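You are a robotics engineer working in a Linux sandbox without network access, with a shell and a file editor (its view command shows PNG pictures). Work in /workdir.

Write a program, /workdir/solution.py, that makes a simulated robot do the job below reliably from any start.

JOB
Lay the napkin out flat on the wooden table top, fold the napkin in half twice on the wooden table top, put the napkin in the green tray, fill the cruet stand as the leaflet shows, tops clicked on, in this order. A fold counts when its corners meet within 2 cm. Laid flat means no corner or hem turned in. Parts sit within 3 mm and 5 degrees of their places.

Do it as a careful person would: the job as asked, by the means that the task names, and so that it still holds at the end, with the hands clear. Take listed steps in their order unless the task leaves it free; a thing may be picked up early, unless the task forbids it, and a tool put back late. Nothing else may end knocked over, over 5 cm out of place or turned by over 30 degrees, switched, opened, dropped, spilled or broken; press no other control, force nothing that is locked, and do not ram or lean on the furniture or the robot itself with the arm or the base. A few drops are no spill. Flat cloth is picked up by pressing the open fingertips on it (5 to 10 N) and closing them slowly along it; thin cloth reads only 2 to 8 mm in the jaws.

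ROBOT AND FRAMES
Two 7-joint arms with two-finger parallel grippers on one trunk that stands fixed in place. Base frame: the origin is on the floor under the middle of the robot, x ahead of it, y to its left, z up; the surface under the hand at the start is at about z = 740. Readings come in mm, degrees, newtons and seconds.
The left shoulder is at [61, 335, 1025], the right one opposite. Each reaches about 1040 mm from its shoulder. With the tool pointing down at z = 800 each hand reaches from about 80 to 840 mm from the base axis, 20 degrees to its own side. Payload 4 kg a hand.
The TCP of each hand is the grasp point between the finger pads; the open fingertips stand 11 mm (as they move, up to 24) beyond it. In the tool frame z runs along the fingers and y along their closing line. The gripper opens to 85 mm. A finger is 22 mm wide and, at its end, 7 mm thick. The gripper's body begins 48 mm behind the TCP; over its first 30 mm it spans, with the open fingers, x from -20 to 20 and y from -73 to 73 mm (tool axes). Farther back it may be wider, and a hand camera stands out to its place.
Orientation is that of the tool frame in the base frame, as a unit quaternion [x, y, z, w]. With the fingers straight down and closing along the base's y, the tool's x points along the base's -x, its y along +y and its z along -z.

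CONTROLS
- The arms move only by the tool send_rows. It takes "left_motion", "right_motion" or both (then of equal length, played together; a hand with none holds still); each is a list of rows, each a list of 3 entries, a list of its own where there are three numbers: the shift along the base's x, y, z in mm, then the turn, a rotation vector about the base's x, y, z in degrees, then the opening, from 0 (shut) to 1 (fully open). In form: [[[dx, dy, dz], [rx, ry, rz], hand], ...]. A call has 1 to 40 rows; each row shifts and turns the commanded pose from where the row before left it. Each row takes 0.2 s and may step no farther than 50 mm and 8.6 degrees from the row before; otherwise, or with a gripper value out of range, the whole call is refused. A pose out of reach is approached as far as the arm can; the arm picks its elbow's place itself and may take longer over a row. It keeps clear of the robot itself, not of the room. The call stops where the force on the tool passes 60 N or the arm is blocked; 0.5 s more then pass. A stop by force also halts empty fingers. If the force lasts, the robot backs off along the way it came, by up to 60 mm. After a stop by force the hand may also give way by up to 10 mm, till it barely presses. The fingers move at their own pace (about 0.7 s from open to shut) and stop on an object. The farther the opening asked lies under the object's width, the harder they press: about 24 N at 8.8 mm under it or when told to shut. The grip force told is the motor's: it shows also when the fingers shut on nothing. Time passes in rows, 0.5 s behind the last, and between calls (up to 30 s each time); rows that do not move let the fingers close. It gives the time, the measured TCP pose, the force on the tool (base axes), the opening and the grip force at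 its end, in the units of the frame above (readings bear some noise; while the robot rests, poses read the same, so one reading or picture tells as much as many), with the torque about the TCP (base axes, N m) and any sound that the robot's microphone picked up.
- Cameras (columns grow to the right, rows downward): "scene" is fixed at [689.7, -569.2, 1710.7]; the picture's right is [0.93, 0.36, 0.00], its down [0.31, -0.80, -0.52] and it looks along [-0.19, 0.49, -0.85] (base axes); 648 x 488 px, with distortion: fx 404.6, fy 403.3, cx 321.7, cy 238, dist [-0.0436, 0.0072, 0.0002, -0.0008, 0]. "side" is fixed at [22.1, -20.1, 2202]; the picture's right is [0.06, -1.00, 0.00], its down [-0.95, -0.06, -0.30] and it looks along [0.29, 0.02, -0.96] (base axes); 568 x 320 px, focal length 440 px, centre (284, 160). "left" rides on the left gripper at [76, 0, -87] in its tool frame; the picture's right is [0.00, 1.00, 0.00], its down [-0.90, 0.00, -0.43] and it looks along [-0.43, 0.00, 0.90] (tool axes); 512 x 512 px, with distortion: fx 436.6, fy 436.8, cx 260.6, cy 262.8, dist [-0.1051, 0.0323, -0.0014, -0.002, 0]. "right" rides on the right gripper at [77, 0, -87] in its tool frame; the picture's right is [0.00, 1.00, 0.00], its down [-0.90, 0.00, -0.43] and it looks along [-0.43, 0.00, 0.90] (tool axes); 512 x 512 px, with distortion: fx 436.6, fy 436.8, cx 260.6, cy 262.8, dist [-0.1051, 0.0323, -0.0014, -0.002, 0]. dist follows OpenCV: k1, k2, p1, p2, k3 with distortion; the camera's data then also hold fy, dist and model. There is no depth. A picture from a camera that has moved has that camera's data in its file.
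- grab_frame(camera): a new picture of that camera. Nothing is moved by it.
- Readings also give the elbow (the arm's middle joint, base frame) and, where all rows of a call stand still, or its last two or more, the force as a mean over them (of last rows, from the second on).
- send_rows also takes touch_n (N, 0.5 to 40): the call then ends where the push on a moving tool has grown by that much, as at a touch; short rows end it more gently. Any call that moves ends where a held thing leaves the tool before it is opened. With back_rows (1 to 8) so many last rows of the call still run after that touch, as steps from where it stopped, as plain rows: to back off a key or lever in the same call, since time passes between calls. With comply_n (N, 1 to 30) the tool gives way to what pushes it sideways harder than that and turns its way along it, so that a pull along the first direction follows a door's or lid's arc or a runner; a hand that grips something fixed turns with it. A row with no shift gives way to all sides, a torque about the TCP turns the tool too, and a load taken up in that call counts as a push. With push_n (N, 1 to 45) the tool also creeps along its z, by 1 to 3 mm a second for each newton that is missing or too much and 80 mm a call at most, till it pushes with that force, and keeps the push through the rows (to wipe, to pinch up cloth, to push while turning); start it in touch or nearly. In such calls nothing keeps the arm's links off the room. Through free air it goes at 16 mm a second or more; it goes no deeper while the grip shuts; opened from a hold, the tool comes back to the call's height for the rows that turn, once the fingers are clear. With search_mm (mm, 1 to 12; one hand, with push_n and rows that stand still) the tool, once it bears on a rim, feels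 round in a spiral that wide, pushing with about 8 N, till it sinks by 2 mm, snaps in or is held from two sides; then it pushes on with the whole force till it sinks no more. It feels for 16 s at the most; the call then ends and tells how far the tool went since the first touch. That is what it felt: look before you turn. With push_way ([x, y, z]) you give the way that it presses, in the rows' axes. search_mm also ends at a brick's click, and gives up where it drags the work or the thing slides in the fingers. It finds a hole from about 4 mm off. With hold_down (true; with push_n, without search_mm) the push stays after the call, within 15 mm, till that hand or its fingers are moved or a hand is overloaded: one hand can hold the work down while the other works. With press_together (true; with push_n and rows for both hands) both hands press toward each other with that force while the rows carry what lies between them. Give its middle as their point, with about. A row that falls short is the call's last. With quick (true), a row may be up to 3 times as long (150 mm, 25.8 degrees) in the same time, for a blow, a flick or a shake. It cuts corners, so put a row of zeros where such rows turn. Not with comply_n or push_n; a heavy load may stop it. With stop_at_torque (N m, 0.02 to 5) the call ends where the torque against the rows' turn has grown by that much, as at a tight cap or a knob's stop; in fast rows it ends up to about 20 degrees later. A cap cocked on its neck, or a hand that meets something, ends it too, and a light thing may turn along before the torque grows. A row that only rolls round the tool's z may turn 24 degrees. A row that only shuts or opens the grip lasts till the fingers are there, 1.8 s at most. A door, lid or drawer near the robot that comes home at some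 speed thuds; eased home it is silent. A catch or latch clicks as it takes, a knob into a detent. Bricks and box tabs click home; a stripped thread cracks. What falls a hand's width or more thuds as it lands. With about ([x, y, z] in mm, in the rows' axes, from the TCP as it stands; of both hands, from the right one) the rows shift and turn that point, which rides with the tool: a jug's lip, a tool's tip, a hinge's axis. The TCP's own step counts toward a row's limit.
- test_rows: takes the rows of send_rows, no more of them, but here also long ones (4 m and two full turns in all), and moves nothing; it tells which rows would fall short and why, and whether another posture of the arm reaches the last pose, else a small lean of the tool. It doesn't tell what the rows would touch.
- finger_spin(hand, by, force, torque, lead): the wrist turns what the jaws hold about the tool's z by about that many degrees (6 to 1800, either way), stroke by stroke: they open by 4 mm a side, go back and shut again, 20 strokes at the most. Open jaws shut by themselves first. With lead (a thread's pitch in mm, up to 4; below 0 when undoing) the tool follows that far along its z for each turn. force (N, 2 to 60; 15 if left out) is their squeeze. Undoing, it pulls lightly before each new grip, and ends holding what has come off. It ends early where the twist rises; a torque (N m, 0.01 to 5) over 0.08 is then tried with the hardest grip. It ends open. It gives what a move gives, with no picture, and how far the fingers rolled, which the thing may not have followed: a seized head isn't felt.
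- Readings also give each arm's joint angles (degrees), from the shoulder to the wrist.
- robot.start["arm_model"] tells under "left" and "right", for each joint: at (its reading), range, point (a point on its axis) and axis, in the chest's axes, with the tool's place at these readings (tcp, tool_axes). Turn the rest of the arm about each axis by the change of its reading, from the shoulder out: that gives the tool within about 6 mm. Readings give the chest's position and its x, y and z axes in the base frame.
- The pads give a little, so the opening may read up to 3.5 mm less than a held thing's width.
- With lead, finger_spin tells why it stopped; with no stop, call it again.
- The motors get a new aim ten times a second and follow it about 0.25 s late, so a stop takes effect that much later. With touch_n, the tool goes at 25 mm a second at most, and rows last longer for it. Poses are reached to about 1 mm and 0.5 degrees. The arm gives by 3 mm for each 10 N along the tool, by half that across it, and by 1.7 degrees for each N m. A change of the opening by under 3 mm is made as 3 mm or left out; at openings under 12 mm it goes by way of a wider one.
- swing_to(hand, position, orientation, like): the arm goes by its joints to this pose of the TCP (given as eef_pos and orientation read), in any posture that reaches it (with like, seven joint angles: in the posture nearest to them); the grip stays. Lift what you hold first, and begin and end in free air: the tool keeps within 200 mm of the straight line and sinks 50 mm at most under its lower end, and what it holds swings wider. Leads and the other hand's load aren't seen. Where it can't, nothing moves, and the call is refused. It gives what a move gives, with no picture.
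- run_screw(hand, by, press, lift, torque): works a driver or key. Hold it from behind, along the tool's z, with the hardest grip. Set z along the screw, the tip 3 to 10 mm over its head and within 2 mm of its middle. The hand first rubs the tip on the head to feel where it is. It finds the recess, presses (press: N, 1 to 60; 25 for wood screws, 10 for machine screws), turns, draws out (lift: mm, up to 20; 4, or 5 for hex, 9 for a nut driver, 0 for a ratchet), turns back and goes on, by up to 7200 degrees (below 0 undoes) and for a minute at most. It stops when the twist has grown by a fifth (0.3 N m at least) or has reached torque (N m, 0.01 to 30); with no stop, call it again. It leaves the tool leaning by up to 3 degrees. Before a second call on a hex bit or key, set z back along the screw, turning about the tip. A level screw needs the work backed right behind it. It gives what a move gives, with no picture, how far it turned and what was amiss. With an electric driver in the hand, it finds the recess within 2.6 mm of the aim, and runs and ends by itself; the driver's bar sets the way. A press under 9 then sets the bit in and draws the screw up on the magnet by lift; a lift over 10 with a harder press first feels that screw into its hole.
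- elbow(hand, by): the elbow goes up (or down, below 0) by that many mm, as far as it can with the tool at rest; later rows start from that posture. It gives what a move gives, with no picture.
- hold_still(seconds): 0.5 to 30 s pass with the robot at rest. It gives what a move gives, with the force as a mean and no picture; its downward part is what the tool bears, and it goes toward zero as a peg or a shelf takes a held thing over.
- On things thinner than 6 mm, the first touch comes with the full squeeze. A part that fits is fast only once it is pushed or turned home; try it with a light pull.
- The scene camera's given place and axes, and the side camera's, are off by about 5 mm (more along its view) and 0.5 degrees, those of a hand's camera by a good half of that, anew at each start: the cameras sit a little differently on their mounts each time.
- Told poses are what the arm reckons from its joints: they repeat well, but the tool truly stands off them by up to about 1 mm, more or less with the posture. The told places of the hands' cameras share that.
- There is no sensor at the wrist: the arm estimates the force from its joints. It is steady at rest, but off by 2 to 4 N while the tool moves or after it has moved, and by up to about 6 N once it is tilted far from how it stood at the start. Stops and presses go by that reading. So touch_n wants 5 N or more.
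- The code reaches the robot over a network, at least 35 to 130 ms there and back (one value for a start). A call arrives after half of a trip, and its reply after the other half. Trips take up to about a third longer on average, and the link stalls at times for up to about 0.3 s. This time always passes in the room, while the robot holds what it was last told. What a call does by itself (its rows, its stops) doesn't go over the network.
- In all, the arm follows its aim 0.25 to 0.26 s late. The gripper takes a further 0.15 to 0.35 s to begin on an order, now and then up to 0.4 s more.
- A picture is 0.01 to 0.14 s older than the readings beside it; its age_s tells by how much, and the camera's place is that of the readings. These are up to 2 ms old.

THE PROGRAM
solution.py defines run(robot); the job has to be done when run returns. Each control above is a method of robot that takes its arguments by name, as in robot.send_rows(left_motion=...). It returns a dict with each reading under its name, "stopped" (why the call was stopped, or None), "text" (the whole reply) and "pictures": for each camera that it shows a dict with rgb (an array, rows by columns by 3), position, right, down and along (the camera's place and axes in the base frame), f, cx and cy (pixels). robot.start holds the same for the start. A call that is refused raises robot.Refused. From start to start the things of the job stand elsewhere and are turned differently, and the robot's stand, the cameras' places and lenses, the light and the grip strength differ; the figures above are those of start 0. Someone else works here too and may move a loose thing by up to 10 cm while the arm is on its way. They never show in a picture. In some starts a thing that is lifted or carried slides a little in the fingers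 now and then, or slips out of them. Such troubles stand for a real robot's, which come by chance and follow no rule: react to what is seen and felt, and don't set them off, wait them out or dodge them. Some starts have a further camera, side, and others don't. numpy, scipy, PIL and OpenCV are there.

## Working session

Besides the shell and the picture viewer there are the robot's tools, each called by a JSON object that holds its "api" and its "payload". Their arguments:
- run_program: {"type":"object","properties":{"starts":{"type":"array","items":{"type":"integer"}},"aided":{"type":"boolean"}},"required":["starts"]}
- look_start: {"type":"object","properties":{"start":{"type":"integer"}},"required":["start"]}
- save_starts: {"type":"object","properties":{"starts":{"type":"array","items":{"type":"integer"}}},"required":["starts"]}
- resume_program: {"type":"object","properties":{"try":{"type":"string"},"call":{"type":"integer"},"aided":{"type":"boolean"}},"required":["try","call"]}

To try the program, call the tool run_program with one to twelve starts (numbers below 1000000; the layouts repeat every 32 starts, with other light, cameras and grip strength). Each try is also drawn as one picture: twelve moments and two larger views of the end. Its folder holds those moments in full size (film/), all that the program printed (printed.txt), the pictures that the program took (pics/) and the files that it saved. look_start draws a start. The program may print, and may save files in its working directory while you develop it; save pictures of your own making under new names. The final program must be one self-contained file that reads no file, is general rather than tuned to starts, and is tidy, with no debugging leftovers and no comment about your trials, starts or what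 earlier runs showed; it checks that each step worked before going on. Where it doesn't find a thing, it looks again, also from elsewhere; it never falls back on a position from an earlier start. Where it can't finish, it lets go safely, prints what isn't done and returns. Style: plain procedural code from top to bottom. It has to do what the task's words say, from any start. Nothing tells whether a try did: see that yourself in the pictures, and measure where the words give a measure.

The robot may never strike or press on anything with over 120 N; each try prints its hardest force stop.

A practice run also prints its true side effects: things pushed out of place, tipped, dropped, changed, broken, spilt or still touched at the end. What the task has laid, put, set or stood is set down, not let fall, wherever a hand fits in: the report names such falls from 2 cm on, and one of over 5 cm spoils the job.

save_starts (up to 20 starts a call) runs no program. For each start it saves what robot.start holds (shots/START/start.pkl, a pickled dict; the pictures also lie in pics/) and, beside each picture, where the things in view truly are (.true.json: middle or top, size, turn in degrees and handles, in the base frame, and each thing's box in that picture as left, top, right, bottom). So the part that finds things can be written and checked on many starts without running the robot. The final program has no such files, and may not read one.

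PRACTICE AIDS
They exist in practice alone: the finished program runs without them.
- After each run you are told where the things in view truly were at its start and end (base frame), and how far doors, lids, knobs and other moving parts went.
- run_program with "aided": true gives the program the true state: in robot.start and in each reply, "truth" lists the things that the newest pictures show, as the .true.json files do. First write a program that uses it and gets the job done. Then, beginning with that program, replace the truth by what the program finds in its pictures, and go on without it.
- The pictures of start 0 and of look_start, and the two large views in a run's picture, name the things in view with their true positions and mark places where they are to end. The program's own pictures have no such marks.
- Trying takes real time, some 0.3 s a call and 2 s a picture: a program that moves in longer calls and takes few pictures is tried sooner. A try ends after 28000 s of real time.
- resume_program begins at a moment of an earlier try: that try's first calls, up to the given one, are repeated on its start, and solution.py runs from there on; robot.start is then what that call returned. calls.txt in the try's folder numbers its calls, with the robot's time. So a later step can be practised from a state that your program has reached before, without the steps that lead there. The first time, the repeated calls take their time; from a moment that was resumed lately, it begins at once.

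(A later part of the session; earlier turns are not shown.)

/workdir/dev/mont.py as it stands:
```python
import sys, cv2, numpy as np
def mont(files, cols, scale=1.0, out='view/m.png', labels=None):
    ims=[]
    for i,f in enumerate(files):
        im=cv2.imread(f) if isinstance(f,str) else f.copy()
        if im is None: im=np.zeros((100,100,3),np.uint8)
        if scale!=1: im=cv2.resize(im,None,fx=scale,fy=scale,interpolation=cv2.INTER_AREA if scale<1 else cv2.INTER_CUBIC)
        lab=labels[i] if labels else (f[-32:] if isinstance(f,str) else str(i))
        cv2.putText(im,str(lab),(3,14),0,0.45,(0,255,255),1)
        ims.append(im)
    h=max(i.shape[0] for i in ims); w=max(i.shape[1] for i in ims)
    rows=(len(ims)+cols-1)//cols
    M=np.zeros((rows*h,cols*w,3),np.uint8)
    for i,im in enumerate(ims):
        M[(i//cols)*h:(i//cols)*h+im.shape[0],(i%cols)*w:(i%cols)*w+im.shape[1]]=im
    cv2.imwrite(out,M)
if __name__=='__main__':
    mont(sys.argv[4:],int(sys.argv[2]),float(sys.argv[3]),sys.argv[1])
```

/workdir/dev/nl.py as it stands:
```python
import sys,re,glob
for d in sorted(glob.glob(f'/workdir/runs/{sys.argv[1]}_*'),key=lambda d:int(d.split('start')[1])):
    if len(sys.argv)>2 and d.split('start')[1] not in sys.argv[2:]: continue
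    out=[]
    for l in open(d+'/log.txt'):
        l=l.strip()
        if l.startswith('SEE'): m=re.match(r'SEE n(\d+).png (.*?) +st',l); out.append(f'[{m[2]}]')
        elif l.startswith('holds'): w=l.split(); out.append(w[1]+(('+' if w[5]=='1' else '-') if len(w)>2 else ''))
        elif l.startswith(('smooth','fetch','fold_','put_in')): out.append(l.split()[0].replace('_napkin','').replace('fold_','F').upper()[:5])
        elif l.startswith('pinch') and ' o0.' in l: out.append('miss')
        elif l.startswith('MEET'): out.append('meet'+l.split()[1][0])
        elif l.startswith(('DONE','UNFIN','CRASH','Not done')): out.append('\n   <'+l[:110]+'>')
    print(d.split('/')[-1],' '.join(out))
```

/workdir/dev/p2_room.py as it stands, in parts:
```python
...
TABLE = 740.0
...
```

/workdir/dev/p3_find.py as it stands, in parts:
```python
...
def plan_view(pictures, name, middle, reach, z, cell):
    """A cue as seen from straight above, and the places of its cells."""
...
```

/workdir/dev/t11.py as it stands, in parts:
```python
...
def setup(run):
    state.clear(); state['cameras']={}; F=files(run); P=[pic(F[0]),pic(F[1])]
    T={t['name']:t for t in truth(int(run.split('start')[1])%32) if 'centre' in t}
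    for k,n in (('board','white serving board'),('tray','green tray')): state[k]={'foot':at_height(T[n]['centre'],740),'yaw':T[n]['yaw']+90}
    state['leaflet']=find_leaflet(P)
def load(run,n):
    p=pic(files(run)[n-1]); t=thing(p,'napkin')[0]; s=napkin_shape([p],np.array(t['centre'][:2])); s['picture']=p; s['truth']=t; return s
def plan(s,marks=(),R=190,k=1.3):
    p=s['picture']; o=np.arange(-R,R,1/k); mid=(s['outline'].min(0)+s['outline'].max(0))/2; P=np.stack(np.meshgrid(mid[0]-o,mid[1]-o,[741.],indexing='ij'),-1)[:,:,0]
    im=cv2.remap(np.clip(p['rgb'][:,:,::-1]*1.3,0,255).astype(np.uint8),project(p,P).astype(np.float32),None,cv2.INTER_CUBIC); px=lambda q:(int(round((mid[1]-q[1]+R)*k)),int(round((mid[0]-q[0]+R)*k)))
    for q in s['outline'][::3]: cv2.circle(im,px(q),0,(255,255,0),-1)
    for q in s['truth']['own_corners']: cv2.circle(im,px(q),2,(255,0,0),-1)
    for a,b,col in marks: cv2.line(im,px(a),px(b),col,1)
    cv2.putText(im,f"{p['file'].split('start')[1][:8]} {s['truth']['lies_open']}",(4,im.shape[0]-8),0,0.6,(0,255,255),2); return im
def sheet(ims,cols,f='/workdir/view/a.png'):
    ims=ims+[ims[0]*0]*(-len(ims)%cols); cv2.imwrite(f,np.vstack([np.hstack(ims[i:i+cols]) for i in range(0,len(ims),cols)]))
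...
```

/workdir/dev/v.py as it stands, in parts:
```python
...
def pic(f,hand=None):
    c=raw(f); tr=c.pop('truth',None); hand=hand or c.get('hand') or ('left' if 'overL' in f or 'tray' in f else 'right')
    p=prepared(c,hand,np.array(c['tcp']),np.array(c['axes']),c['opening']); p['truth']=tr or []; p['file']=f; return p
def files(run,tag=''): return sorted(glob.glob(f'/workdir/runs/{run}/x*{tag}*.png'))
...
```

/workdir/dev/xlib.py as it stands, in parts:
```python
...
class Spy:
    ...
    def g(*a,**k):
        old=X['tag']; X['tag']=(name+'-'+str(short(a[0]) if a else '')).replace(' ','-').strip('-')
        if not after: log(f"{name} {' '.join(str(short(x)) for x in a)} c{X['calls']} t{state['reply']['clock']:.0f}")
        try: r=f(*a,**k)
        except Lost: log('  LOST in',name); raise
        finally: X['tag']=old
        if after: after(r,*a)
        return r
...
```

{"api": "run_program", "payload": {"starts": [162,187,177], "aided": true}}

```text
start 162: the program ran to its end; ended at 26 s after 23 calls; force stops 0; side effects: none; picture: runs/062_start162/film.png
truly, at the start (base frame, mm): napkin middle [413.0, -123.0, 754.0], its own corners [[389.0, -79.0, 741.0], [451.0, -65.0, 788.0], [554.0, -161.0, 741.0], [339.0, -196.0, 741.0]], 35% lying open; wooden table top top [585.0, -285.0, 740.0], turned -90.0 degrees; napkin tray top [331.0, 219.0, 745.0], turned -90.0 degrees; cruet stand middle [308.0, -381.0, 761.0], turned 28.0 degrees; oil cruet middle [475.0, -260.0, 794.0], turned 125.0 degrees; vinegar cruet middle [566.0, -471.0, 802.0], turned -141.0 degrees; cheese shaker middle [482.0, -365.0, 784.0], turned 81.0 degrees; chili shaker middle [475.0, -497.0, 784.0], turned 147.0 degrees; pourer middle [262.0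, -571.0, 753.0], turned -100.0 degrees; pourer middle [379.0, -608.0, 753.0], turned 142.0 degrees; shaker top middle [454.0, -619.0, 748.0], turned 133.0 degrees; shaker top middle [585.0, -613.0, 748.0], turned -24.0 degrees; green tray middle [331.0, 219.0, 751.0], turned -90.0 degrees; white serving board middle [425.0, -425.0, 744.0], turned -90.0 degrees
truly, at the end (base frame, mm): napkin middle [413.0, -123.0, 754.0], its own corners [[389.0, -79.0, 741.0], [451.0, -65.0, 788.0], [554.0, -161.0, 741.0], [339.0, -196.0, 741.0]], 35% lying open; wooden table top top [585.0, -285.0, 740.0], turned -90.0 degrees; napkin tray top [331.0, 219.0, 745.0], turned -90.0 degrees; cruet stand middle [308.0, -381.0, 761.0], turned 28.0 degrees; oil cruet middle [475.0, -260.0, 794.0], turned 125.0 degrees; vinegar cruet middle [566.0, -471.0, 802.0], turned -141.0 degrees; cheese shaker middle [482.0, -365.0, 784.0], turned 81.0 degrees; chili shaker middle [475.0, -497.0, 784.0], turned 147.0 degrees; pourer middle [262.0, -571.0, 753.0], turned -100.0 degrees; pourer middle [379.0, -608.0, 753.0], turned 142.0 degrees; shaker top middle [454.0, -619.0, 748.0], turned 133.0 degrees; shaker top middle [585.0, -613.0, 748.0], turned -24.0 degrees; white serving board middle [425.0, -425.0, 744.0], turned -90.0 degrees; cruet leaflet middle [756.0, -263.0, 873.0], turned -93.0 degrees

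start 187: the program ran to its end; ended at 25 s after 23 calls; force stops 0; side effects: none; picture: runs/062_start187/film.png
truly, at the start (base frame, mm): napkin middle [443.0, -192.0, 757.0], its own corners [[410.0, -159.0, 741.0], [451.0, -103.0, 748.0], [506.0, -141.0, 743.0], [396.0, -275.0, 767.0]], 27% lying open; wooden table top top [585.0, -285.0, 740.0], turned -90.0 degrees; napkin tray top [353.0, 199.0, 745.0], turned -96.0 degrees; cruet stand middle [317.0, -294.0, 760.0], turned 47.0 degrees; oil cruet middle [544.0, -222.0, 794.0], turned 62.0 degrees; vinegar cruet middle [572.0, -618.0, 794.0], turned -53.0 degrees; cheese shaker middle [512.0, -343.0, 784.0], turned 93.0 degrees; chili shaker middle [477.0, -425.0, 784.0], turned -90.0 degrees; pourer middle [414.0, -592.0, 753.0], turned -125.0 degrees; pourer middle [299.0, -521.0, 761.0], turned 131.0 degrees; shaker top middle [460.0, -507.0, 756.0], turned -90.0 degrees; shaker top middle [569.0, -488.0, 756.0], turned 16.0 degrees; white serving board middle [425.0, -425.0, 744.0], turned -90.0 degrees; green tray middle [353.0, 199.0, 751.0], turned -96.0 degrees; cruet leaflet middle [736.0, -201.0, 873.0], turned -93.0 degrees
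truly, at the end (base frame, mm): napkin middle [443.0, -192.0, 757.0], its own corners [[410.0, -159.0, 741.0], [451.0, -103.0, 748.0], [506.0, -141.0, 743.0], [396.0, -275.0, 767.0]], 27% lying open; wooden table top top [585.0, -285.0, 740.0], turned -90.0 degrees; napkin tray top [353.0, 199.0, 745.0], turned -96.0 degrees; cruet stand middle [317.0, -294.0, 760.0], turned 47.0 degrees; oil cruet middle [544.0, -222.0, 794.0], turned 62.0 degrees; vinegar cruet middle [572.0, -618.0, 794.0], turned -53.0 degrees; cheese shaker middle [512.0, -343.0, 784.0], turned 93.0 degrees; chili shaker middle [477.0, -425.0, 784.0], turned -90.0 degrees; pourer middle [414.0, -592.0, 753.0], turned -125.0 degrees; pourer middle [299.0, -521.0, 761.0], turned 131.0 degrees; shaker top middle [460.0, -507.0, 756.0], turned -90.0 degrees; shaker top middle [569.0, -488.0, 756.0], turned 16.0 degrees; white serving board middle [425.0, -425.0, 744.0], turned -90.0 degrees; cruet leaflet middle [736.0, -201.0, 873.0], turned -93.0 degrees

start 177: the program ran to its end; ended at 25 s after 23 calls; force stops 0; side effects: none; picture: runs/062_start177/film.png
truly, at the start (base frame, mm): napkin middle [438.0, -137.0, 754.0], its own corners [[405.0, -104.0, 741.0], [432.0, -39.0, 750.0], [559.0, -101.0, 741.0], [364.0, -230.0, 741.0]], 34% lying open; wooden table top top [585.0, -285.0, 740.0], turned -90.0 degrees; napkin tray top [348.0, 164.0, 745.0], turned -93.0 degrees; cruet stand middle [347.0, -292.0, 760.0], turned 63.0 degrees; oil cruet middle [549.0, -237.0, 762.0], turned -2.0 degrees; vinegar cruet middle [673.0, -580.0, 794.0], turned -160.0 degrees; cheese shaker middle [477.0, -345.0, 784.0], turned -90.0 degrees; chili shaker middle [525.0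, -594.0, 762.0], turned 1.0 degrees; pourer middle [287.0, -427.0, 761.0], turned 86.0 degrees; pourer middle [395.0, -447.0, 761.0], turned 38.0 degrees; shaker top middle [447.0, -461.0, 756.0], turned 10.0 degrees; shaker top middle [652.0, -462.0, 748.0], turned 172.0 degrees; white serving board middle [425.0, -425.0, 744.0], turned -90.0 degrees; green tray middle [348.0, 164.0, 751.0], turned -93.0 degrees; cruet leaflet middle [754.0, -182.0, 873.0], turned -84.0 degrees
truly, at the end (base frame, mm): napkin middle [438.0, -137.0, 754.0], its own corners [[405.0, -104.0, 741.0], [432.0, -39.0, 750.0], [559.0, -101.0, 741.0], [364.0, -230.0, 741.0]], 34% lying open; wooden table top top [585.0, -285.0, 740.0], turned -90.0 degrees; napkin tray top [348.0, 164.0, 745.0], turned -93.0 degrees; cruet stand middle [347.0, -292.0, 760.0], turned 63.0 degrees; oil cruet middle [549.0, -237.0, 762.0], turned -2.0 degrees; vinegar cruet middle [673.0, -580.0, 794.0], turned -160.0 degrees; cheese shaker middle [477.0, -345.0, 784.0], turned -90.0 degrees; chili shaker middle [525.0, -594.0, 762.0], turned 1.0 degrees; pourer middle [287.0, -427.0, 761.0], turned 86.0 degrees; pourer middle [395.0, -447.0, 761.0], turned 38.0 degrees; shaker top middle [447.0, -461.0, 756.0], turned 10.0 degrees; shaker top middle [652.0, -462.0, 748.0], turned 172.0 degrees; white serving board middle [425.0, -425.0, 744.0], turned -90.0 degrees; cruet leaflet middle [754.0, -182.0, 873.0], turned -84.0 degrees; green tray middle [348.0, 164.0, 751.0], turned -93.0 degrees
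```

```bash
cd /workdir && cat > dev/t16.py <<'E'
__name__='x'; exec(open('/workdir/dev/t11.py').read())
def relief(pictures, middle, win=17, cell=2):
    levels=np.arange(TABLE-8,TABLE+56,2.0); out=[]
    mean=lambda a:cv2.GaussianBlur(a,(0,0),win/3.5/cell)
    for z in levels:
        a,b=(plan_view([p],'light',middle,200,z,cell)[0] for p in pictures)
        a,b=a-mean(a),b-mean(b)
        out.append(mean(a*b)/np.sqrt((mean(a*a)+2e-4)*(mean(b*b)+2e-4)))
    out=np.array(out); k=np.clip(out.argmax(0),1,len(levels)-2); g=lambda d:np.take_along_axis(out,(k+d)[None],0)[0]
    return levels[k]+np.clip((g(1)-g(-1))/np.maximum(2*g(0)-g(1)-g(-1),1e-6),-2,2)-TABLE,g(0)
ims=[]
for run in ('062_start162','062_start187','062_start177'):
    setup(run); F=files(run); n=[i for i,f in enumerate(F) if 'see_nap' in f][-1]; s=load(run,n+1); mid=(s['outline'].min(0)+s['outline'].max(0))/2
    ims.append(cv2.resize(plan(s,R=200,k=1.0),(400,400)))
    for f,win in ((F[-2],17),(F[-1],17),(F[-1],25)):
        t=time.time(); q=pic(f); h,c=relief([s['picture'],q],mid,win)
        im=cv2.applyColorMap(np.clip((h+4)*10,0,255).astype(np.uint8),cv2.COLORMAP_TURBO); im[c<0.6]//=4
        im=cv2.resize(im[::-1,::-1],(400,400),interpolation=cv2.INTER_NEAREST)
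        for p in s['outline'][::3]: cv2.circle(im,(int(mid[1]-p[1]+200),int(mid[0]-p[0]+200)),0,(255,255,255),-1)
        ims.append(im); ij=((s['cells']-mid+200)/2).astype(int); v=h[ij[:,0],ij[:,1]][c[ij[:,0],ij[:,1]]>.8]
        print(run,q['position']-s['picture']['position'],np.percentile(v,[2,5,10,20,30,50]),round(time.time()-t,1))
sheet(ims,4)
E
python3 dev/t16.py
```

```text
062_start162 [ 1.3 36.9 -3.5] [ 4.9  5.8  6.5  8.5 11.4 18.7] 0.1
062_start162 [ 53.8  51.5 -13. ] [ 3.4  3.8  4.4  6.   9.  15.9] 0.1
062_start162 [ 53.8  51.5 -13. ] [ 3.7  4.1  5.   6.6  9.7 16.3] 0.1
062_start187 [  7.9  19.6 -12.6] [ 6.5  8.8 11.1 16.7 23.6 31.1] 0.1
062_start187 [ 33.   72.8 -26.3] [-2.5 -1.9 -1.2  4.8 11.5 18. ] 0.1
062_start187 [ 33.   72.8 -26.3] [-2.2 -1.7 -0.7  7.3 12.1 18.6] 0.1
062_start177 [38.2 53.2 -3.3] [-4.2 -3.8 -3.3 -0.7  3.9 14.6] 0.1
062_start177 [ 63.3 107.  -16.8] [-1.2 -0.7 -0.4  1.1  4.3 14.8] 0.1
062_start177 [ 63.3 107.  -16.8] [-0.9 -0.5 -0.   1.7  4.4 14.2] 0.1
```

View /workdir/view/a.png

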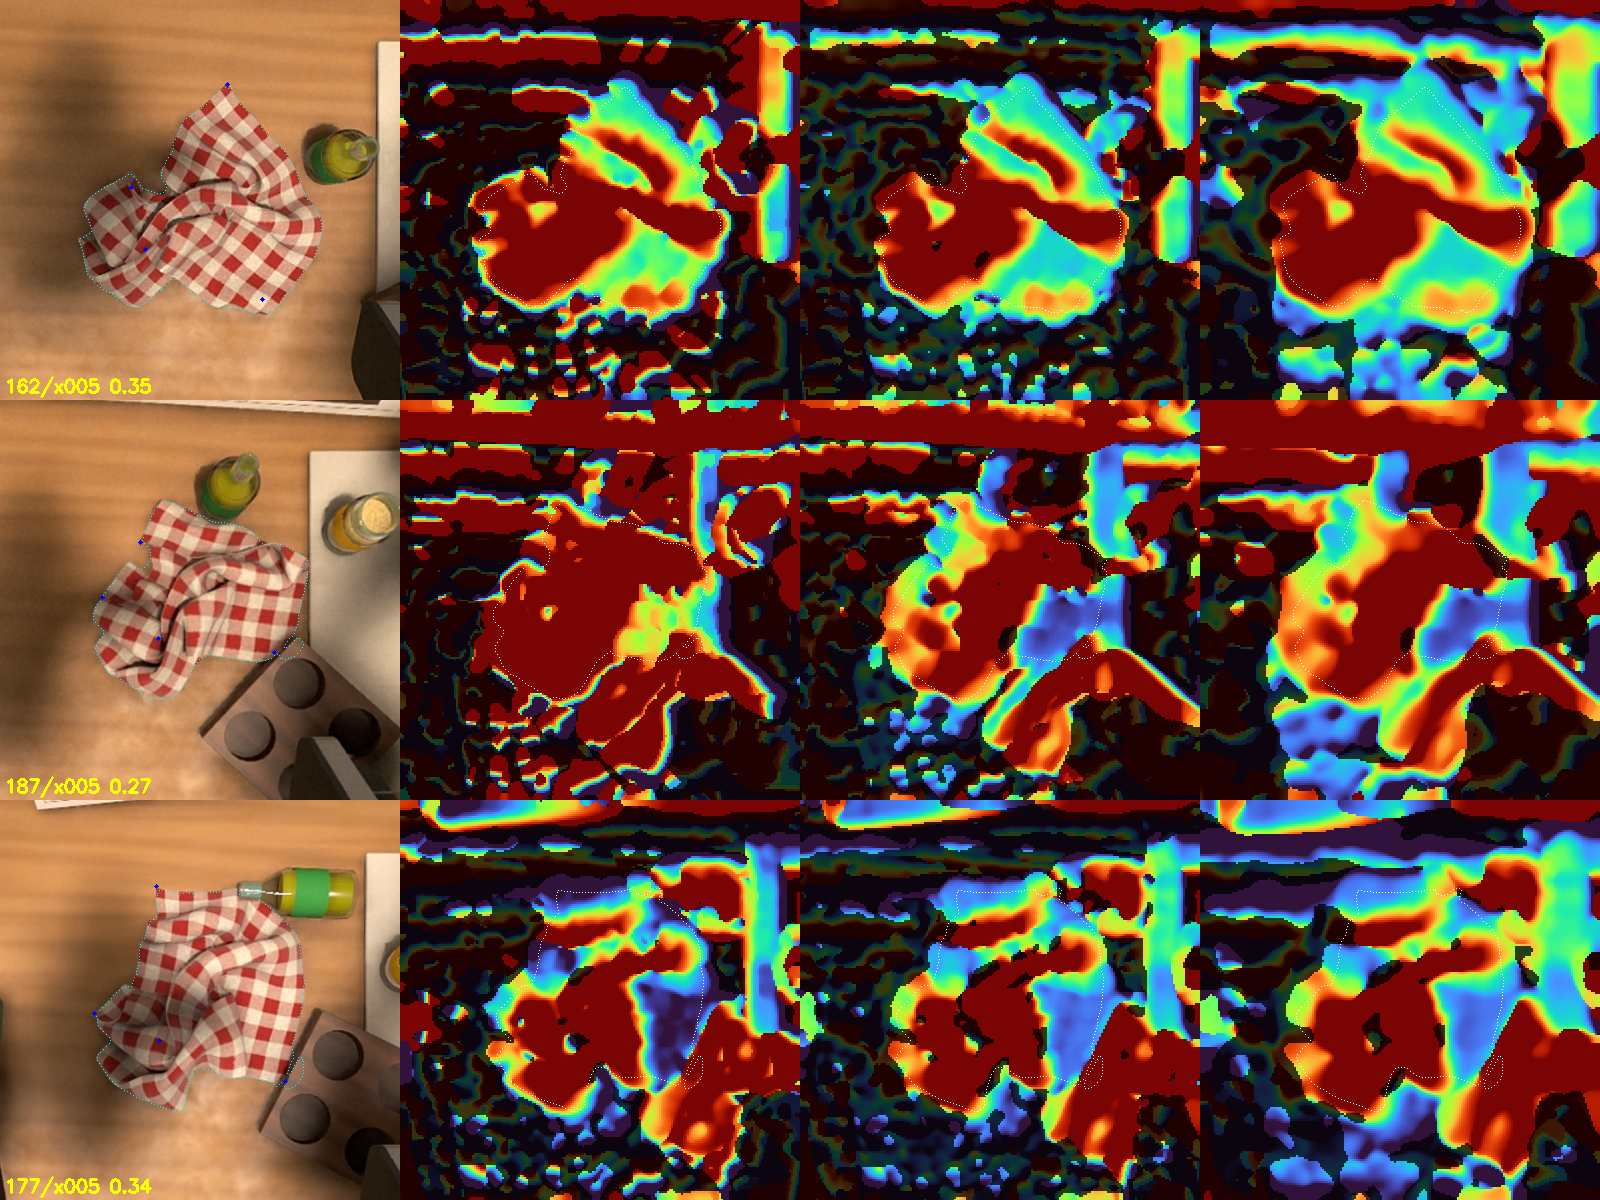

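```bash
cd /workdir
python3 dev/nl.py 037 112 119 | cut -c1-300; grep -v "^    " runs/038_start146/log.txt | sed -n 1,40p | cut -c1-150; python3 dev/mont.py view/a.png 5 0.9 $(ls runs/037_start112/n*.png | head -3) $(ls runs/037_start119/n*.png | head -3) $(ls runs/038_start146/n*.png | head -2) $(ls runs/038_start155/n*.png | head -2)
```

```text
037_start112 
   <DONE first_look t15 real 30> [0.37] FETCH [0.31] 
   <DONE clear_work_area t119 real 263> [0.31] Ca- [0.51] CC+ [0.87] CC- [0.83] SMOOT [0.95] SMOOT [0.97] CC- [0.89] SMOOT [0.96] SMOOT [0.96] CC- miss [0.95] SMOOT [0.96] FFIRS [0.51 gaps 2,3] FSECO [0.26 gap 29] meetT [0.26 gap 29] PUT_I [0.26 gap 13] meetT 
   <DONE do_napkin t607 real 1638> 
   <Not done: mounting the vinegar cruet (the vinegar cruet was not found)> 
   <Not done: mounting the second pourer (its bottle is not in the stand)> 
   <DONE fill_stand t847 real 2069>
037_start119 
   <DONE first_look t14 real 31> [0.37] FETCH [0.26 gaps 10,45] 
   <DONE clear_work_area t134 real 286> [0.26 gaps 10,45] aC- miss [0.28 gaps 19,39] aa- [0.26] aa- [0.32] aa- miss [0.32] Ca+ [0.38] aa- [0.37 gaps 50,50] aC+ [0.56] CC- [0.57] CC- 
   <UNFINISHED do_napkin the napkin could not be laid flat> 
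   <DONE fill_stand t768 real 2180>
VARIANT 14 48
first_look  c0 t0
survey   c6 t9
DONE first_look t14 real 29
  locate oil cruet x005 [ 550. -329.  802.] tilt 0 to 0 s0.78 err [-0.6 -0.3  0. ] tilt 0
  took oil cruet foot [-1.2  0.  69.1] pitch 0 gf 39.5
set_aside oil cruet 50 c22 t27
  depth -4.9
  locate cheese shaker x006 [ 476. -345.  784.] tilt 0 to 0 s0.76 err [-1.2 -0.4  0. ] tilt 0
  took cheese shaker foot [-0.3 -0.  58.1] pitch 0 gf 39.4
set_aside cheese shaker 50 c37 t42
  depth -5.0
uncover_stand  c42 t49
  SEE n007.png 0.38  st32 sides [122. 189. 277. 221.] z [ 1.  1.  1. 32.] top 788.0 mid [ 441. -219.]
park_stand  c49 t59
  stand x008 [ 342. -322.  748.] s0.41 err [ 0.  -0.1  0. ] -0.5
  stand x009 [ 330. -729.  740.] s0.40 err [-0.2  0.5  0. ] -0.7
DONE clear_work_area t82 real 201
  SEE n014.png 0.48  st23 sides [270. 211. 149. 311.] z [ 9.  9.  1. 28.] top 827.0 mid [ 393. -531.]
  corners 0.64(10):3/25 0.43(11):2/2
  holds None
fetch_napkin {} c84 t99
  pinch 44 r yaw 0 lean 0 o2.8
  laid [ 595. -115.] [ 290. -115.] span 0 r o2.8 err 1
  SEE n015.png 0.26  st16 sides [247. 161. 229.  69.] z [ 1. 21.  1.  1.] top 785.0 mid [ 364. -123.]
  corners 0.40(11):2/19
  holds aC span 176 way 1 angle 179
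spread {} c102 t137
  pinch 44 l yaw 73 lean 0 o3.6 r yaw 92 lean 0 o1.5
  laid [ 235. -115.] [ 571. -115.] span 170 l o3.2 err 3 r o1.5 err 1
  SEE n016.png 0.57  st40 sides [151. 204. 308. 345.] z [ 9.  1.  1. 17.] top 778.0 mid [ 479. -124.]
  corners 0.62(11):2/4 0.51(00):3/13 0.47(00):0/129
  holds CC span 233 way -1 angle 127
spread {} c121 t182
  pinch 44 l yaw 30 lean 0 o2.0 r yaw 47 lean 0 o2.0
  laid [ 591. -115.] [ 245. -115.] span 222 l o2.0 err 1 r o2.0 err 1
  SEE n017.png 0.88  st13 sides [307. 288. 288. 298.] z [ 1.  1.  1. 18.] top 763.0 mid [ 371. -108.]
smooth {}  c140 t230
  SEE n018.png 0.83  st31 sides [309. 271. 306. 276.] z [1. 1. 1. 1.] top 770.0 mid [ 377. -104.]
  corners 0.84(01):1/3 0.69(01):0/15 0.54(11):2/2 0.46(00):3/19
```

View /workdir/view/a.png

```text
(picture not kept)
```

```bash
cd /workdir && cat dev/p5_parts.py
```

```text
# ---------------------------------------------------------------- handling the parts

# The leaflet, seen from above: oil, cheese, chili and vinegar stand anticlockwise in the wells.
WELLS = {"oil cruet": 0, "cheese shaker": 1, "chili shaker": 2, "vinegar cruet": 3}
CAPS = {"first pourer": "oil cruet", "second pourer": "vinegar cruet", "first top": "cheese shaker", "second top": "chili shaker"}
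# Where the fingers cross a part's axis, how far their tips pass it, and how deep the part goes into its place.
GRIP = {"cruet": (56.0, 10.0), "shaker": (46.0, 10.0), "pourer": (9.0, 7.0), "top": (8.0, 5.5)}
SINKS = {"cruet": 21.0, "shaker": 21.0, "pourer": 10.0, "top": 10.0}
# The least score at which a part counts as seen in its place.
SEATED = {"cruet": 0.38, "shaker": 0.4, "pourer": 0.33, "top": 0.7}


def seat_of(name):
    """Where the foot of a part belongs."""
    if name in CAPS:
        return seat_of(CAPS[name]) + UP * (height_of(CAPS[name]) - SINKS[KINDS[name]])
    stand = state["stand"]
    well = stand["foot"][:2] + direction(stand["yaw"] + 45 + 90 * WELLS[name]) * WELL_SPACING / np.sqrt(2)
    return at_height(well, stand["foot"][2] + STAND[2] - SINKS[KINDS[name]])


def tilt_of(axis):
    return np.degrees(np.arccos(np.clip(axis[2], -1, 1)))


def ways_to_take(axis, to_set_upright):
    """Orientations of the hand that close squarely on a part, with how awkward each is."""
    toward, tilt = heading(axis), tilt_of(axis)
    if tilt < 45:
        tipped = turn(unit(np.cross(UP, axis)) * tilt)
        return [(abs(pitch) / 2, tipped @ tool_axes(yaw, direction(yaw) * pitch))
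                for yaw in range(0, 360, 15) for pitch in (0, 10, -10, 20, -20, 30, -30)]
    if to_set_upright:
        return [((tilt - lean) / 15, tool_axes(yaw, -direction(toward) * lean))
                for yaw in (toward, toward + 180) for lean in (0, 15, 30, 45, 60) if tilt - lean < 100]
    return [(abs(pitch) / 6 + abs(roll) / 2, turn(axis * roll) @ tool_axes(yaw, direction(yaw) * pitch))
            for yaw in (toward, toward + 180) for pitch in (0, 15, -15, 30, -30) for roll in (0, 8, -8, 16, -16)]


def as_held(name, part, point, axes):
    """A part in the frame of the hand that has closed on it, with balls that cover it."""
    foot, axis = (part["foot"] - point) @ axes * [1, 0, 1], unit(part["axis"] @ axes * [1, 0, 1])
    load = [(*(foot + axis * along), radius) for radius, low, high in SHAPES[KINDS[name]]
            for along in np.linspace(low + min(radius, high - low) / 2, high - 3, 4)]
    return {"name": name, "foot": foot, "axis": axis, "load": np.array(load)}


def pose_to_put(held, foot, yaw, lying=False):
    """The hand's pose that has the held part's foot at a point, upright or lying."""
    pitch = np.degrees(np.arctan2(held["axis"][0], -held["axis"][2]))
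    axes = tool_axes(yaw, direction(yaw) * (pitch - lying * np.copysign(90, pitch)))
    return foot - axes @ held["foot"], axes


def yaws_to_seat(held):
    """The yaws at which the hand has room to set the held part in its place, the best first."""
    name, plans = held["name"], []
    for yaw in range(0, 360, 15):
        point, axes = pose_to_put(held, seat_of(name), yaw)
        poses = [(point + UP * up, axes) for up in (0, 30, 70)]
        if all(comfortable("right", *pose) for pose in poses):
            room = hand_room(poses, 2 * radius_of(name) + 12, [name, CAPS.get(name)])
            plans += [(abs(wrap(yaw - bearing("right", point))) / 40 - min(room, 12), yaw)] * (room > 0)
    return [yaw for _, yaw in sorted(plans)]


def plan_grasps(name, part, to_set_upright):
    """Poses and openings that take a part, those with the most room about first."""
    along, past = GRIP[KINDS[name]]
    width = 2 * radius_of(name)
    to_turn_up = to_set_upright and tilt_of(part["axis"]) > 45
    plans = []
    for awkward, axes in ways_to_take(part["axis"], to_set_upright):
        point = part["foot"] + part["axis"] * along + axes[:, 2] * (past - fingertip_reach(width))
        if not comfortable("right", point, axes) or to_turn_up and len(yaws_to_seat(as_held(name, part, point, axes))) < 2:
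            continue
        swing = abs(wrap(yaw_and_lean(axes)[0] - bearing("right", point)))
        options = []
        for spare in (22, 11):
            lift = max(2.0 - min(floor_room(point, axes, width), floor_room(point, axes, width + spare)), 0)
            poses = [eased("right", point + UP * (lift + up), axes) for up in (0, 20, 50, 100)]
            room = hand_room(poses, width + spare, [name])
            if room > (2 if to_turn_up else -3) and lift < 9:
                options.append((awkward + swing / 40 + 1.5 * lift - min(room, 10) - spare / 4, poses[0], width + spare))
        plans += sorted(options, key=lambda plan: plan[0])[:1]
    return [plan[1:] for plan in sorted(plans, key=lambda plan: plan[0])]


def take(name, to_set_upright):
    """Closes the hand on a part and lifts it a little. Returns how it sits in the hand, or None if it is not to be had."""
    part = state[name]
    top = max(part["foot"][2], (part["foot"] + part["axis"] * height_of(name))[2]) + radius_of(name) * np.hypot(*part["axis"][:2])
    for (point, axes), width in plan_grasps(name, part, to_set_upright)[:6]:
        state["grip"]["right"] = width
        above = eased("right", at_height(point, max(top + 36, point[2] + 25)), axes)
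        if not travel("right", *above) and in_reach(path_to({"right": (point, axes)})):
            break
    else:
        return None
    if move("right", point + UP * 14, axes, speed=10) or move("right", point, axes, speed=5, touch_n=9):
        if position("right")[2] > point[2] + 3:
            raise Lost
    set_grip(["right"], [0])
    if not -(11 if KINDS[name] == "pourer" else 4.5) < opening("right") - 2 * radius_of(name) < 2.5:
        raise Lost
    held = state["held"] = as_held(name, part, position("right"), orientation("right"))
    carry_on(shift(["right"], UP * 18, 8))
    return held


def carry_on(stopped):
    """Ends the carrying of a thing that is no longer in the hand, or has run into something."""
    if stopped or opening("right") < 12:
        raise Lost


def let_go(held):
    del state["held"]
    set_grip(["right"], [2 * radius_of(held["name"]) + 12])
    withdraw("right", 55)


def put_down(held, point, axes):
    """Sets the held part down with the hand at a pose; False if the arm cannot get there."""
    name = held["name"]
    stopped = travel("right", point + UP * 18, axes, 35, [name], held["load"])
    if stopped == OUT_OF_REACH:
        return False
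    carry_on(stopped)
    move("right", point - UP * 7, speed=4, touch_n=6)
    point, axes = position("right"), orientation("right")
    state[name] = {"foot": point + axes @ held["foot"], "axis": axes @ held["axis"]}
    let_go(held)
    return True


def set_aside(held, clear_of_work=None):
    """Puts the held part down in a free place: a bottle upright if the grip allows it, else as it was taken."""
    name = held["name"]
    lying = tilt_of(state[name]["axis"]) > 45 and (name in CAPS or held["axis"][2] > -0.8)
    radius = height_of(name) / 2 + 8 if lying else radius_of(name)
    for spot in free_spots(middle_of(name), radius, [name], clear_of_work and clear_of_work + radius)[:400:4]:
        for yaw in yaw_and_lean(orientation("right"))[0] + np.array([0, 45, -45, 90, -90]):
            axis = pose_to_put(held, spot, yaw, lying)[1] @ held["axis"]
            pose = pose_to_put(held, spot + lying * (UP * radius_of(name) - axis * height_of(name) / 2), yaw, lying)
            if comfortable("right", *pose) and hand_room([pose], 2 * radius_of(name) + 12, [name]) > 5 and put_down(held, *pose):
                return
    raise Unfinished(f"there is no free place for the {name}")


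def lay_ready(held):
    """Lays the held part where, and the way round that, the hand can take it to set it upright."""
    name = held["name"]
    for spot in free_spots(state["board"]["foot"] + [-20, 230, 0], height_of(name) / 2 + 8, [name])[:600:20]:
        for toward in sorted(range(-180, 180, 20), key=lambda toward: abs(wrap(toward - bearing("right", spot) + 100))):
            axis = at_height(direction(toward), 0)
            part = {"foot": spot + UP * radius_of(name) - axis * height_of(name) / 2, "axis": axis}
            pose = pose_to_put(held, part["foot"], toward + 180 * (held["axis"][0] < 0), lying=True)
            if comfortable("right", *pose) and len(plan_grasps(name, part, True)) > 1 and put_down(held, *pose):
                return
    set_aside(held)
    raise Unfinished(f"there is no room to set the {name} upright")


def pick_up(name, to_set_upright):
    """Takes a loose part; one that lies badly for being set upright is first laid ready."""
    for _ in range(3):
        if name not in state:
            survey([name])
        plans = plan_grasps(name, state[name], False)
        locate(name, yaw_and_lean(plans[0][0][1])[0] if plans else bearing("right", middle_of(name)))
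        held = take(name, to_set_upright)
        if held:
            return held
        held = to_set_upright and tilt_of(state[name]["axis"]) > 45 and take(name, False)
        if not held:
            break
        lay_ready(held)
    raise Unfinished(f"the hand cannot get at the {name}")


def foot_height(held):
    return (position("right") + orientation("right") @ held["foot"])[2]


def hover_over_seat(held, offset):
    """Brings the held part just over its place. Returns the hand's yaw there, or None."""
    name = held["name"]
    for yaw in yaws_to_seat(held)[:6]:
        entry = seat_of(name) + offset + UP * SINKS[KINDS[name]]
        stopped = travel("right", *pose_to_put(held, entry + UP * 28, yaw), 30, [name], held["load"])
        if stopped != OUT_OF_REACH:
            carry_on(stopped)
            if in_reach(path_to({"right": pose_to_put(held, seat_of(name), yaw)})):
                carry_on(move("right", *pose_to_put(held, entry + UP * 8, yaw), speed=10))
                return yaw
    return None


def fit_in(held):
    """Lowers the held part into its well or onto its bottle; it lets go only when the part is in."""
    name = held["name"]
    sinks = SINKS[KINDS[name]]
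    for attempt in range(3):
        locate_stand((yaws_to_seat(held) + [0])[0], [name], held["load"])
        seat, offset = seat_of(name), at_height(direction(180 * attempt) * 2.5 * (attempt > 0), 0)
        yaw = hover_over_seat(held, offset)
        if yaw is None:
            break
        move("right", *pose_to_put(held, seat + offset - UP * 5, yaw), speed=4, touch_n=7)
        if foot_height(held) > seat[2] + 0.2 * sinks and opening("right") > 12:
            set_grip(["right"], [state["grip"]["right"]] * 5, push_n=10, search_mm=5, push_way=[0, 0, -1])
        carry_on(None)
        if -4 < foot_height(held) - seat[2] < 0.28 * sinks:
            return let_go(held)
        carry_on(shift(["right"], UP * 40, 10))
    raise Lost


def press_home(name):
    """Presses a pourer or top with the fingertips until it clicks."""
    seat, clicks = seat_of(name), state["clicks"]
    point = seat + UP * (SHAPES[KINDS[name]][0][2] + fingertip_reach(14))
    options = [eased("right", point, tool_axes(yaw))[1] for yaw in bearing("right", seat) + np.arange(-90, 91, 15)]
    options.sort(key=lambda axes: -hand_room([(point, axes)], 14, [name, CAPS[name]]))
    state["grip"]["right"] = 14.0
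    if all(travel("right", point + UP * 40, axes) for axes in options):
        raise Unfinished(f"the hand cannot get at the {name} to press it on")
    move("right", point + UP * 8, speed=10)
    move("right", point - UP * 5, speed=4, touch_n=6)
    for force in (25, 35, 44):
        if state["clicks"] == clicks and abs(position("right")[2] - point[2]) < 16:
            set_grip(["right"], [14] * 6, push_n=force)
    withdraw("right", 55)


def recover():
    """After a miss or a slip: sets down what the hand still has, lifts it and looks over the table anew."""
    if "held" in state and abs(opening("right") - 2 * radius_of(state["held"]["name"])) < 10:
        try:
            set_aside(state["held"])
        except (Lost, Unfinished):
            shift(["right"], UP * (TABLE + 20 - position("right")[2]), 5, touch_n=6)
    state.pop("held", None)
    set_grip(["right"], [min(max(opening("right") + 12, 50), FULL_OPENING)])
    withdraw("right", 60, 15)
    state["reply"] = state["robot"].hold_still(seconds=1.5)
    survey()


def persist(step, *arguments):
    for _ in range(5):
        try:
            return step(*arguments)
        except Lost:
            recover()
    raise Unfinished(f"{step.__name__.replace('_', ' ')} failed again and again")


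def sits_in_place(name):
    """Whether any of a few looks from outside the stand shows the part in its place."""
    seat, kind = seat_of(name), KINDS[name]
    feet = seat + np.mgrid[-4:5, -4:5, :1].reshape(3, -1).T
    for swing in (0, 60, -60):
        picture = look_closely(seat + UP * MIDDLE[kind], heading(seat - state["stand"]["foot"]) + swing)
        match, in_view = part_match(picture, name, feet, np.tile(UP, (len(feet), 1)), 1.0)
        if (match * (in_view > 0.5)).max() > SEATED[kind]:
            return True
    return False


def note_placed(name):
    state["placed"].append(name)
    state[name] = {"foot": seat_of(name), "axis": UP}


def mount(name):
    """Puts a part in its place. A bottle has to be seen there, and a pourer or top has to be heard to click."""
    held = pick_up(name, True)
    clicks = state["clicks"]
    fit_in(held)
    note_placed(name)
    for _ in range(3):
        if name in CAPS and state["clicks"] == clicks:
            press_home(name)
        locate_stand(yaw_and_lean(orientation("right"))[0])
        if name in CAPS and state["clicks"] > clicks:
            return
        if not sits_in_place(name):
            state["placed"].remove(name)
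            del state[name]
            survey()
            if name in state or name in CAPS:
                raise Lost
            note_placed(name)
        if name not in CAPS:
            return
    raise Unfinished(f"the {name} did not click on")


def in_work_area(name):
    part = state[name]
    ends = np.array([part["foot"], part["foot"] + part["axis"] * height_of(name)])
    return outside_work_area(ends[:, :2]).min() < radius_of(name) + (45 if ends[:, 2].max() > TABLE + 60 else 12)


def park_part(name):
    if name in state and in_work_area(name):
        set_aside(pick_up(name, False), 50)


def stand_is_parked():
    stand = state["stand"]
    corners = stand["foot"][:2] + direction(stand["yaw"] + 45 + np.arange(4) * 90).T * STAND[0] / np.sqrt(2)
    level = board_distance(stand["foot"][:2]) < -25 or board_distance(corners).min() > 2 and board_distance(stand["foot"][:2]) > 68
    return level and outside_work_area(corners).min() > 5 and 355 < distance(stand["foot"], SHOULDER["right"]) < 560


def park_stand():
    """Takes the stand by two opposite wells and sets it level, clear of the work area."""
    for _ in range(3):
        point = state["stand"]["foot"] + UP * 31
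        poses = [eased("right", point, tool_axes(state["stand"]["yaw"] + 45 + 90 * quarter)) for quarter in range(4)]
        poses = [pose for pose in poses if comfortable("right", *pose)]
        axes = max(poses, key=lambda pose: min(hand_room([pose], FULL_OPENING, ["stand"]), 12)
                   - abs(wrap(yaw_and_lean(pose[1])[0] - bearing("right", point))) / 40)[1]
        state["grip"]["right"] = FULL_OPENING
        locate_stand(yaw_and_lean(axes)[0])
        if stand_is_parked():
            return
        stand = state["stand"]
        yaw = stand["yaw"] + 45 + 90 * round((yaw_and_lean(axes)[0] - stand["yaw"] - 45) / 90)
        point, axes = eased("right", stand["foot"] + UP * 31, tool_axes(yaw))
        point = at_height(point - 20 * axes[:, 2], point[2])
        if travel("right", point + UP * 35, axes):
            raise Lost
        move("right", point + UP * 12, speed=10)
        move("right", point, speed=5, touch_n=8)
        if position("right")[2] > point[2] + 4:
            raise Lost
        set_grip(["right"], [0])
        if abs(opening("right") - 50.5) > 4:
            raise Lost
        hold = position("right")[2] - stand["foot"][2]
        load = np.array([(x, y, hold - 16, 15) for x in range(-80, 81, 16) for y in range(-80, 81, 16) if abs(x) + abs(y) <= 80], float)
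        carry_on(shift(["right"], UP * 16, 8))
        for spot in free_spots(stand["foot"], 94, ["stand"], 105)[:200:20]:
            if travel("right", spot + UP * (hold + 16), axes, 20, ["stand"], load) != OUT_OF_REACH:
                break
        shift(["right"], UP * (TABLE + hold - 8 - position("right")[2]), 4, touch_n=6)
        stand["foot"] = position("right") - UP * hold
        set_grip(["right"], [62])
        withdraw("right", 50)
    raise Unfinished("the stand could not be set aside")


def fill_stand():
    """The leaflet's order: cruets, shakers, pourers, tops."""
    rest("left")
    survey()
    persist(park_stand)
    for name in KINDS:
        if name in CAPS and CAPS[name] not in state["placed"]:
            print(f"Not done: mounting the {name} (its bottle is not in the stand)")
        else:
            attempt(f"mounting the {name}", persist, mount, name)
```

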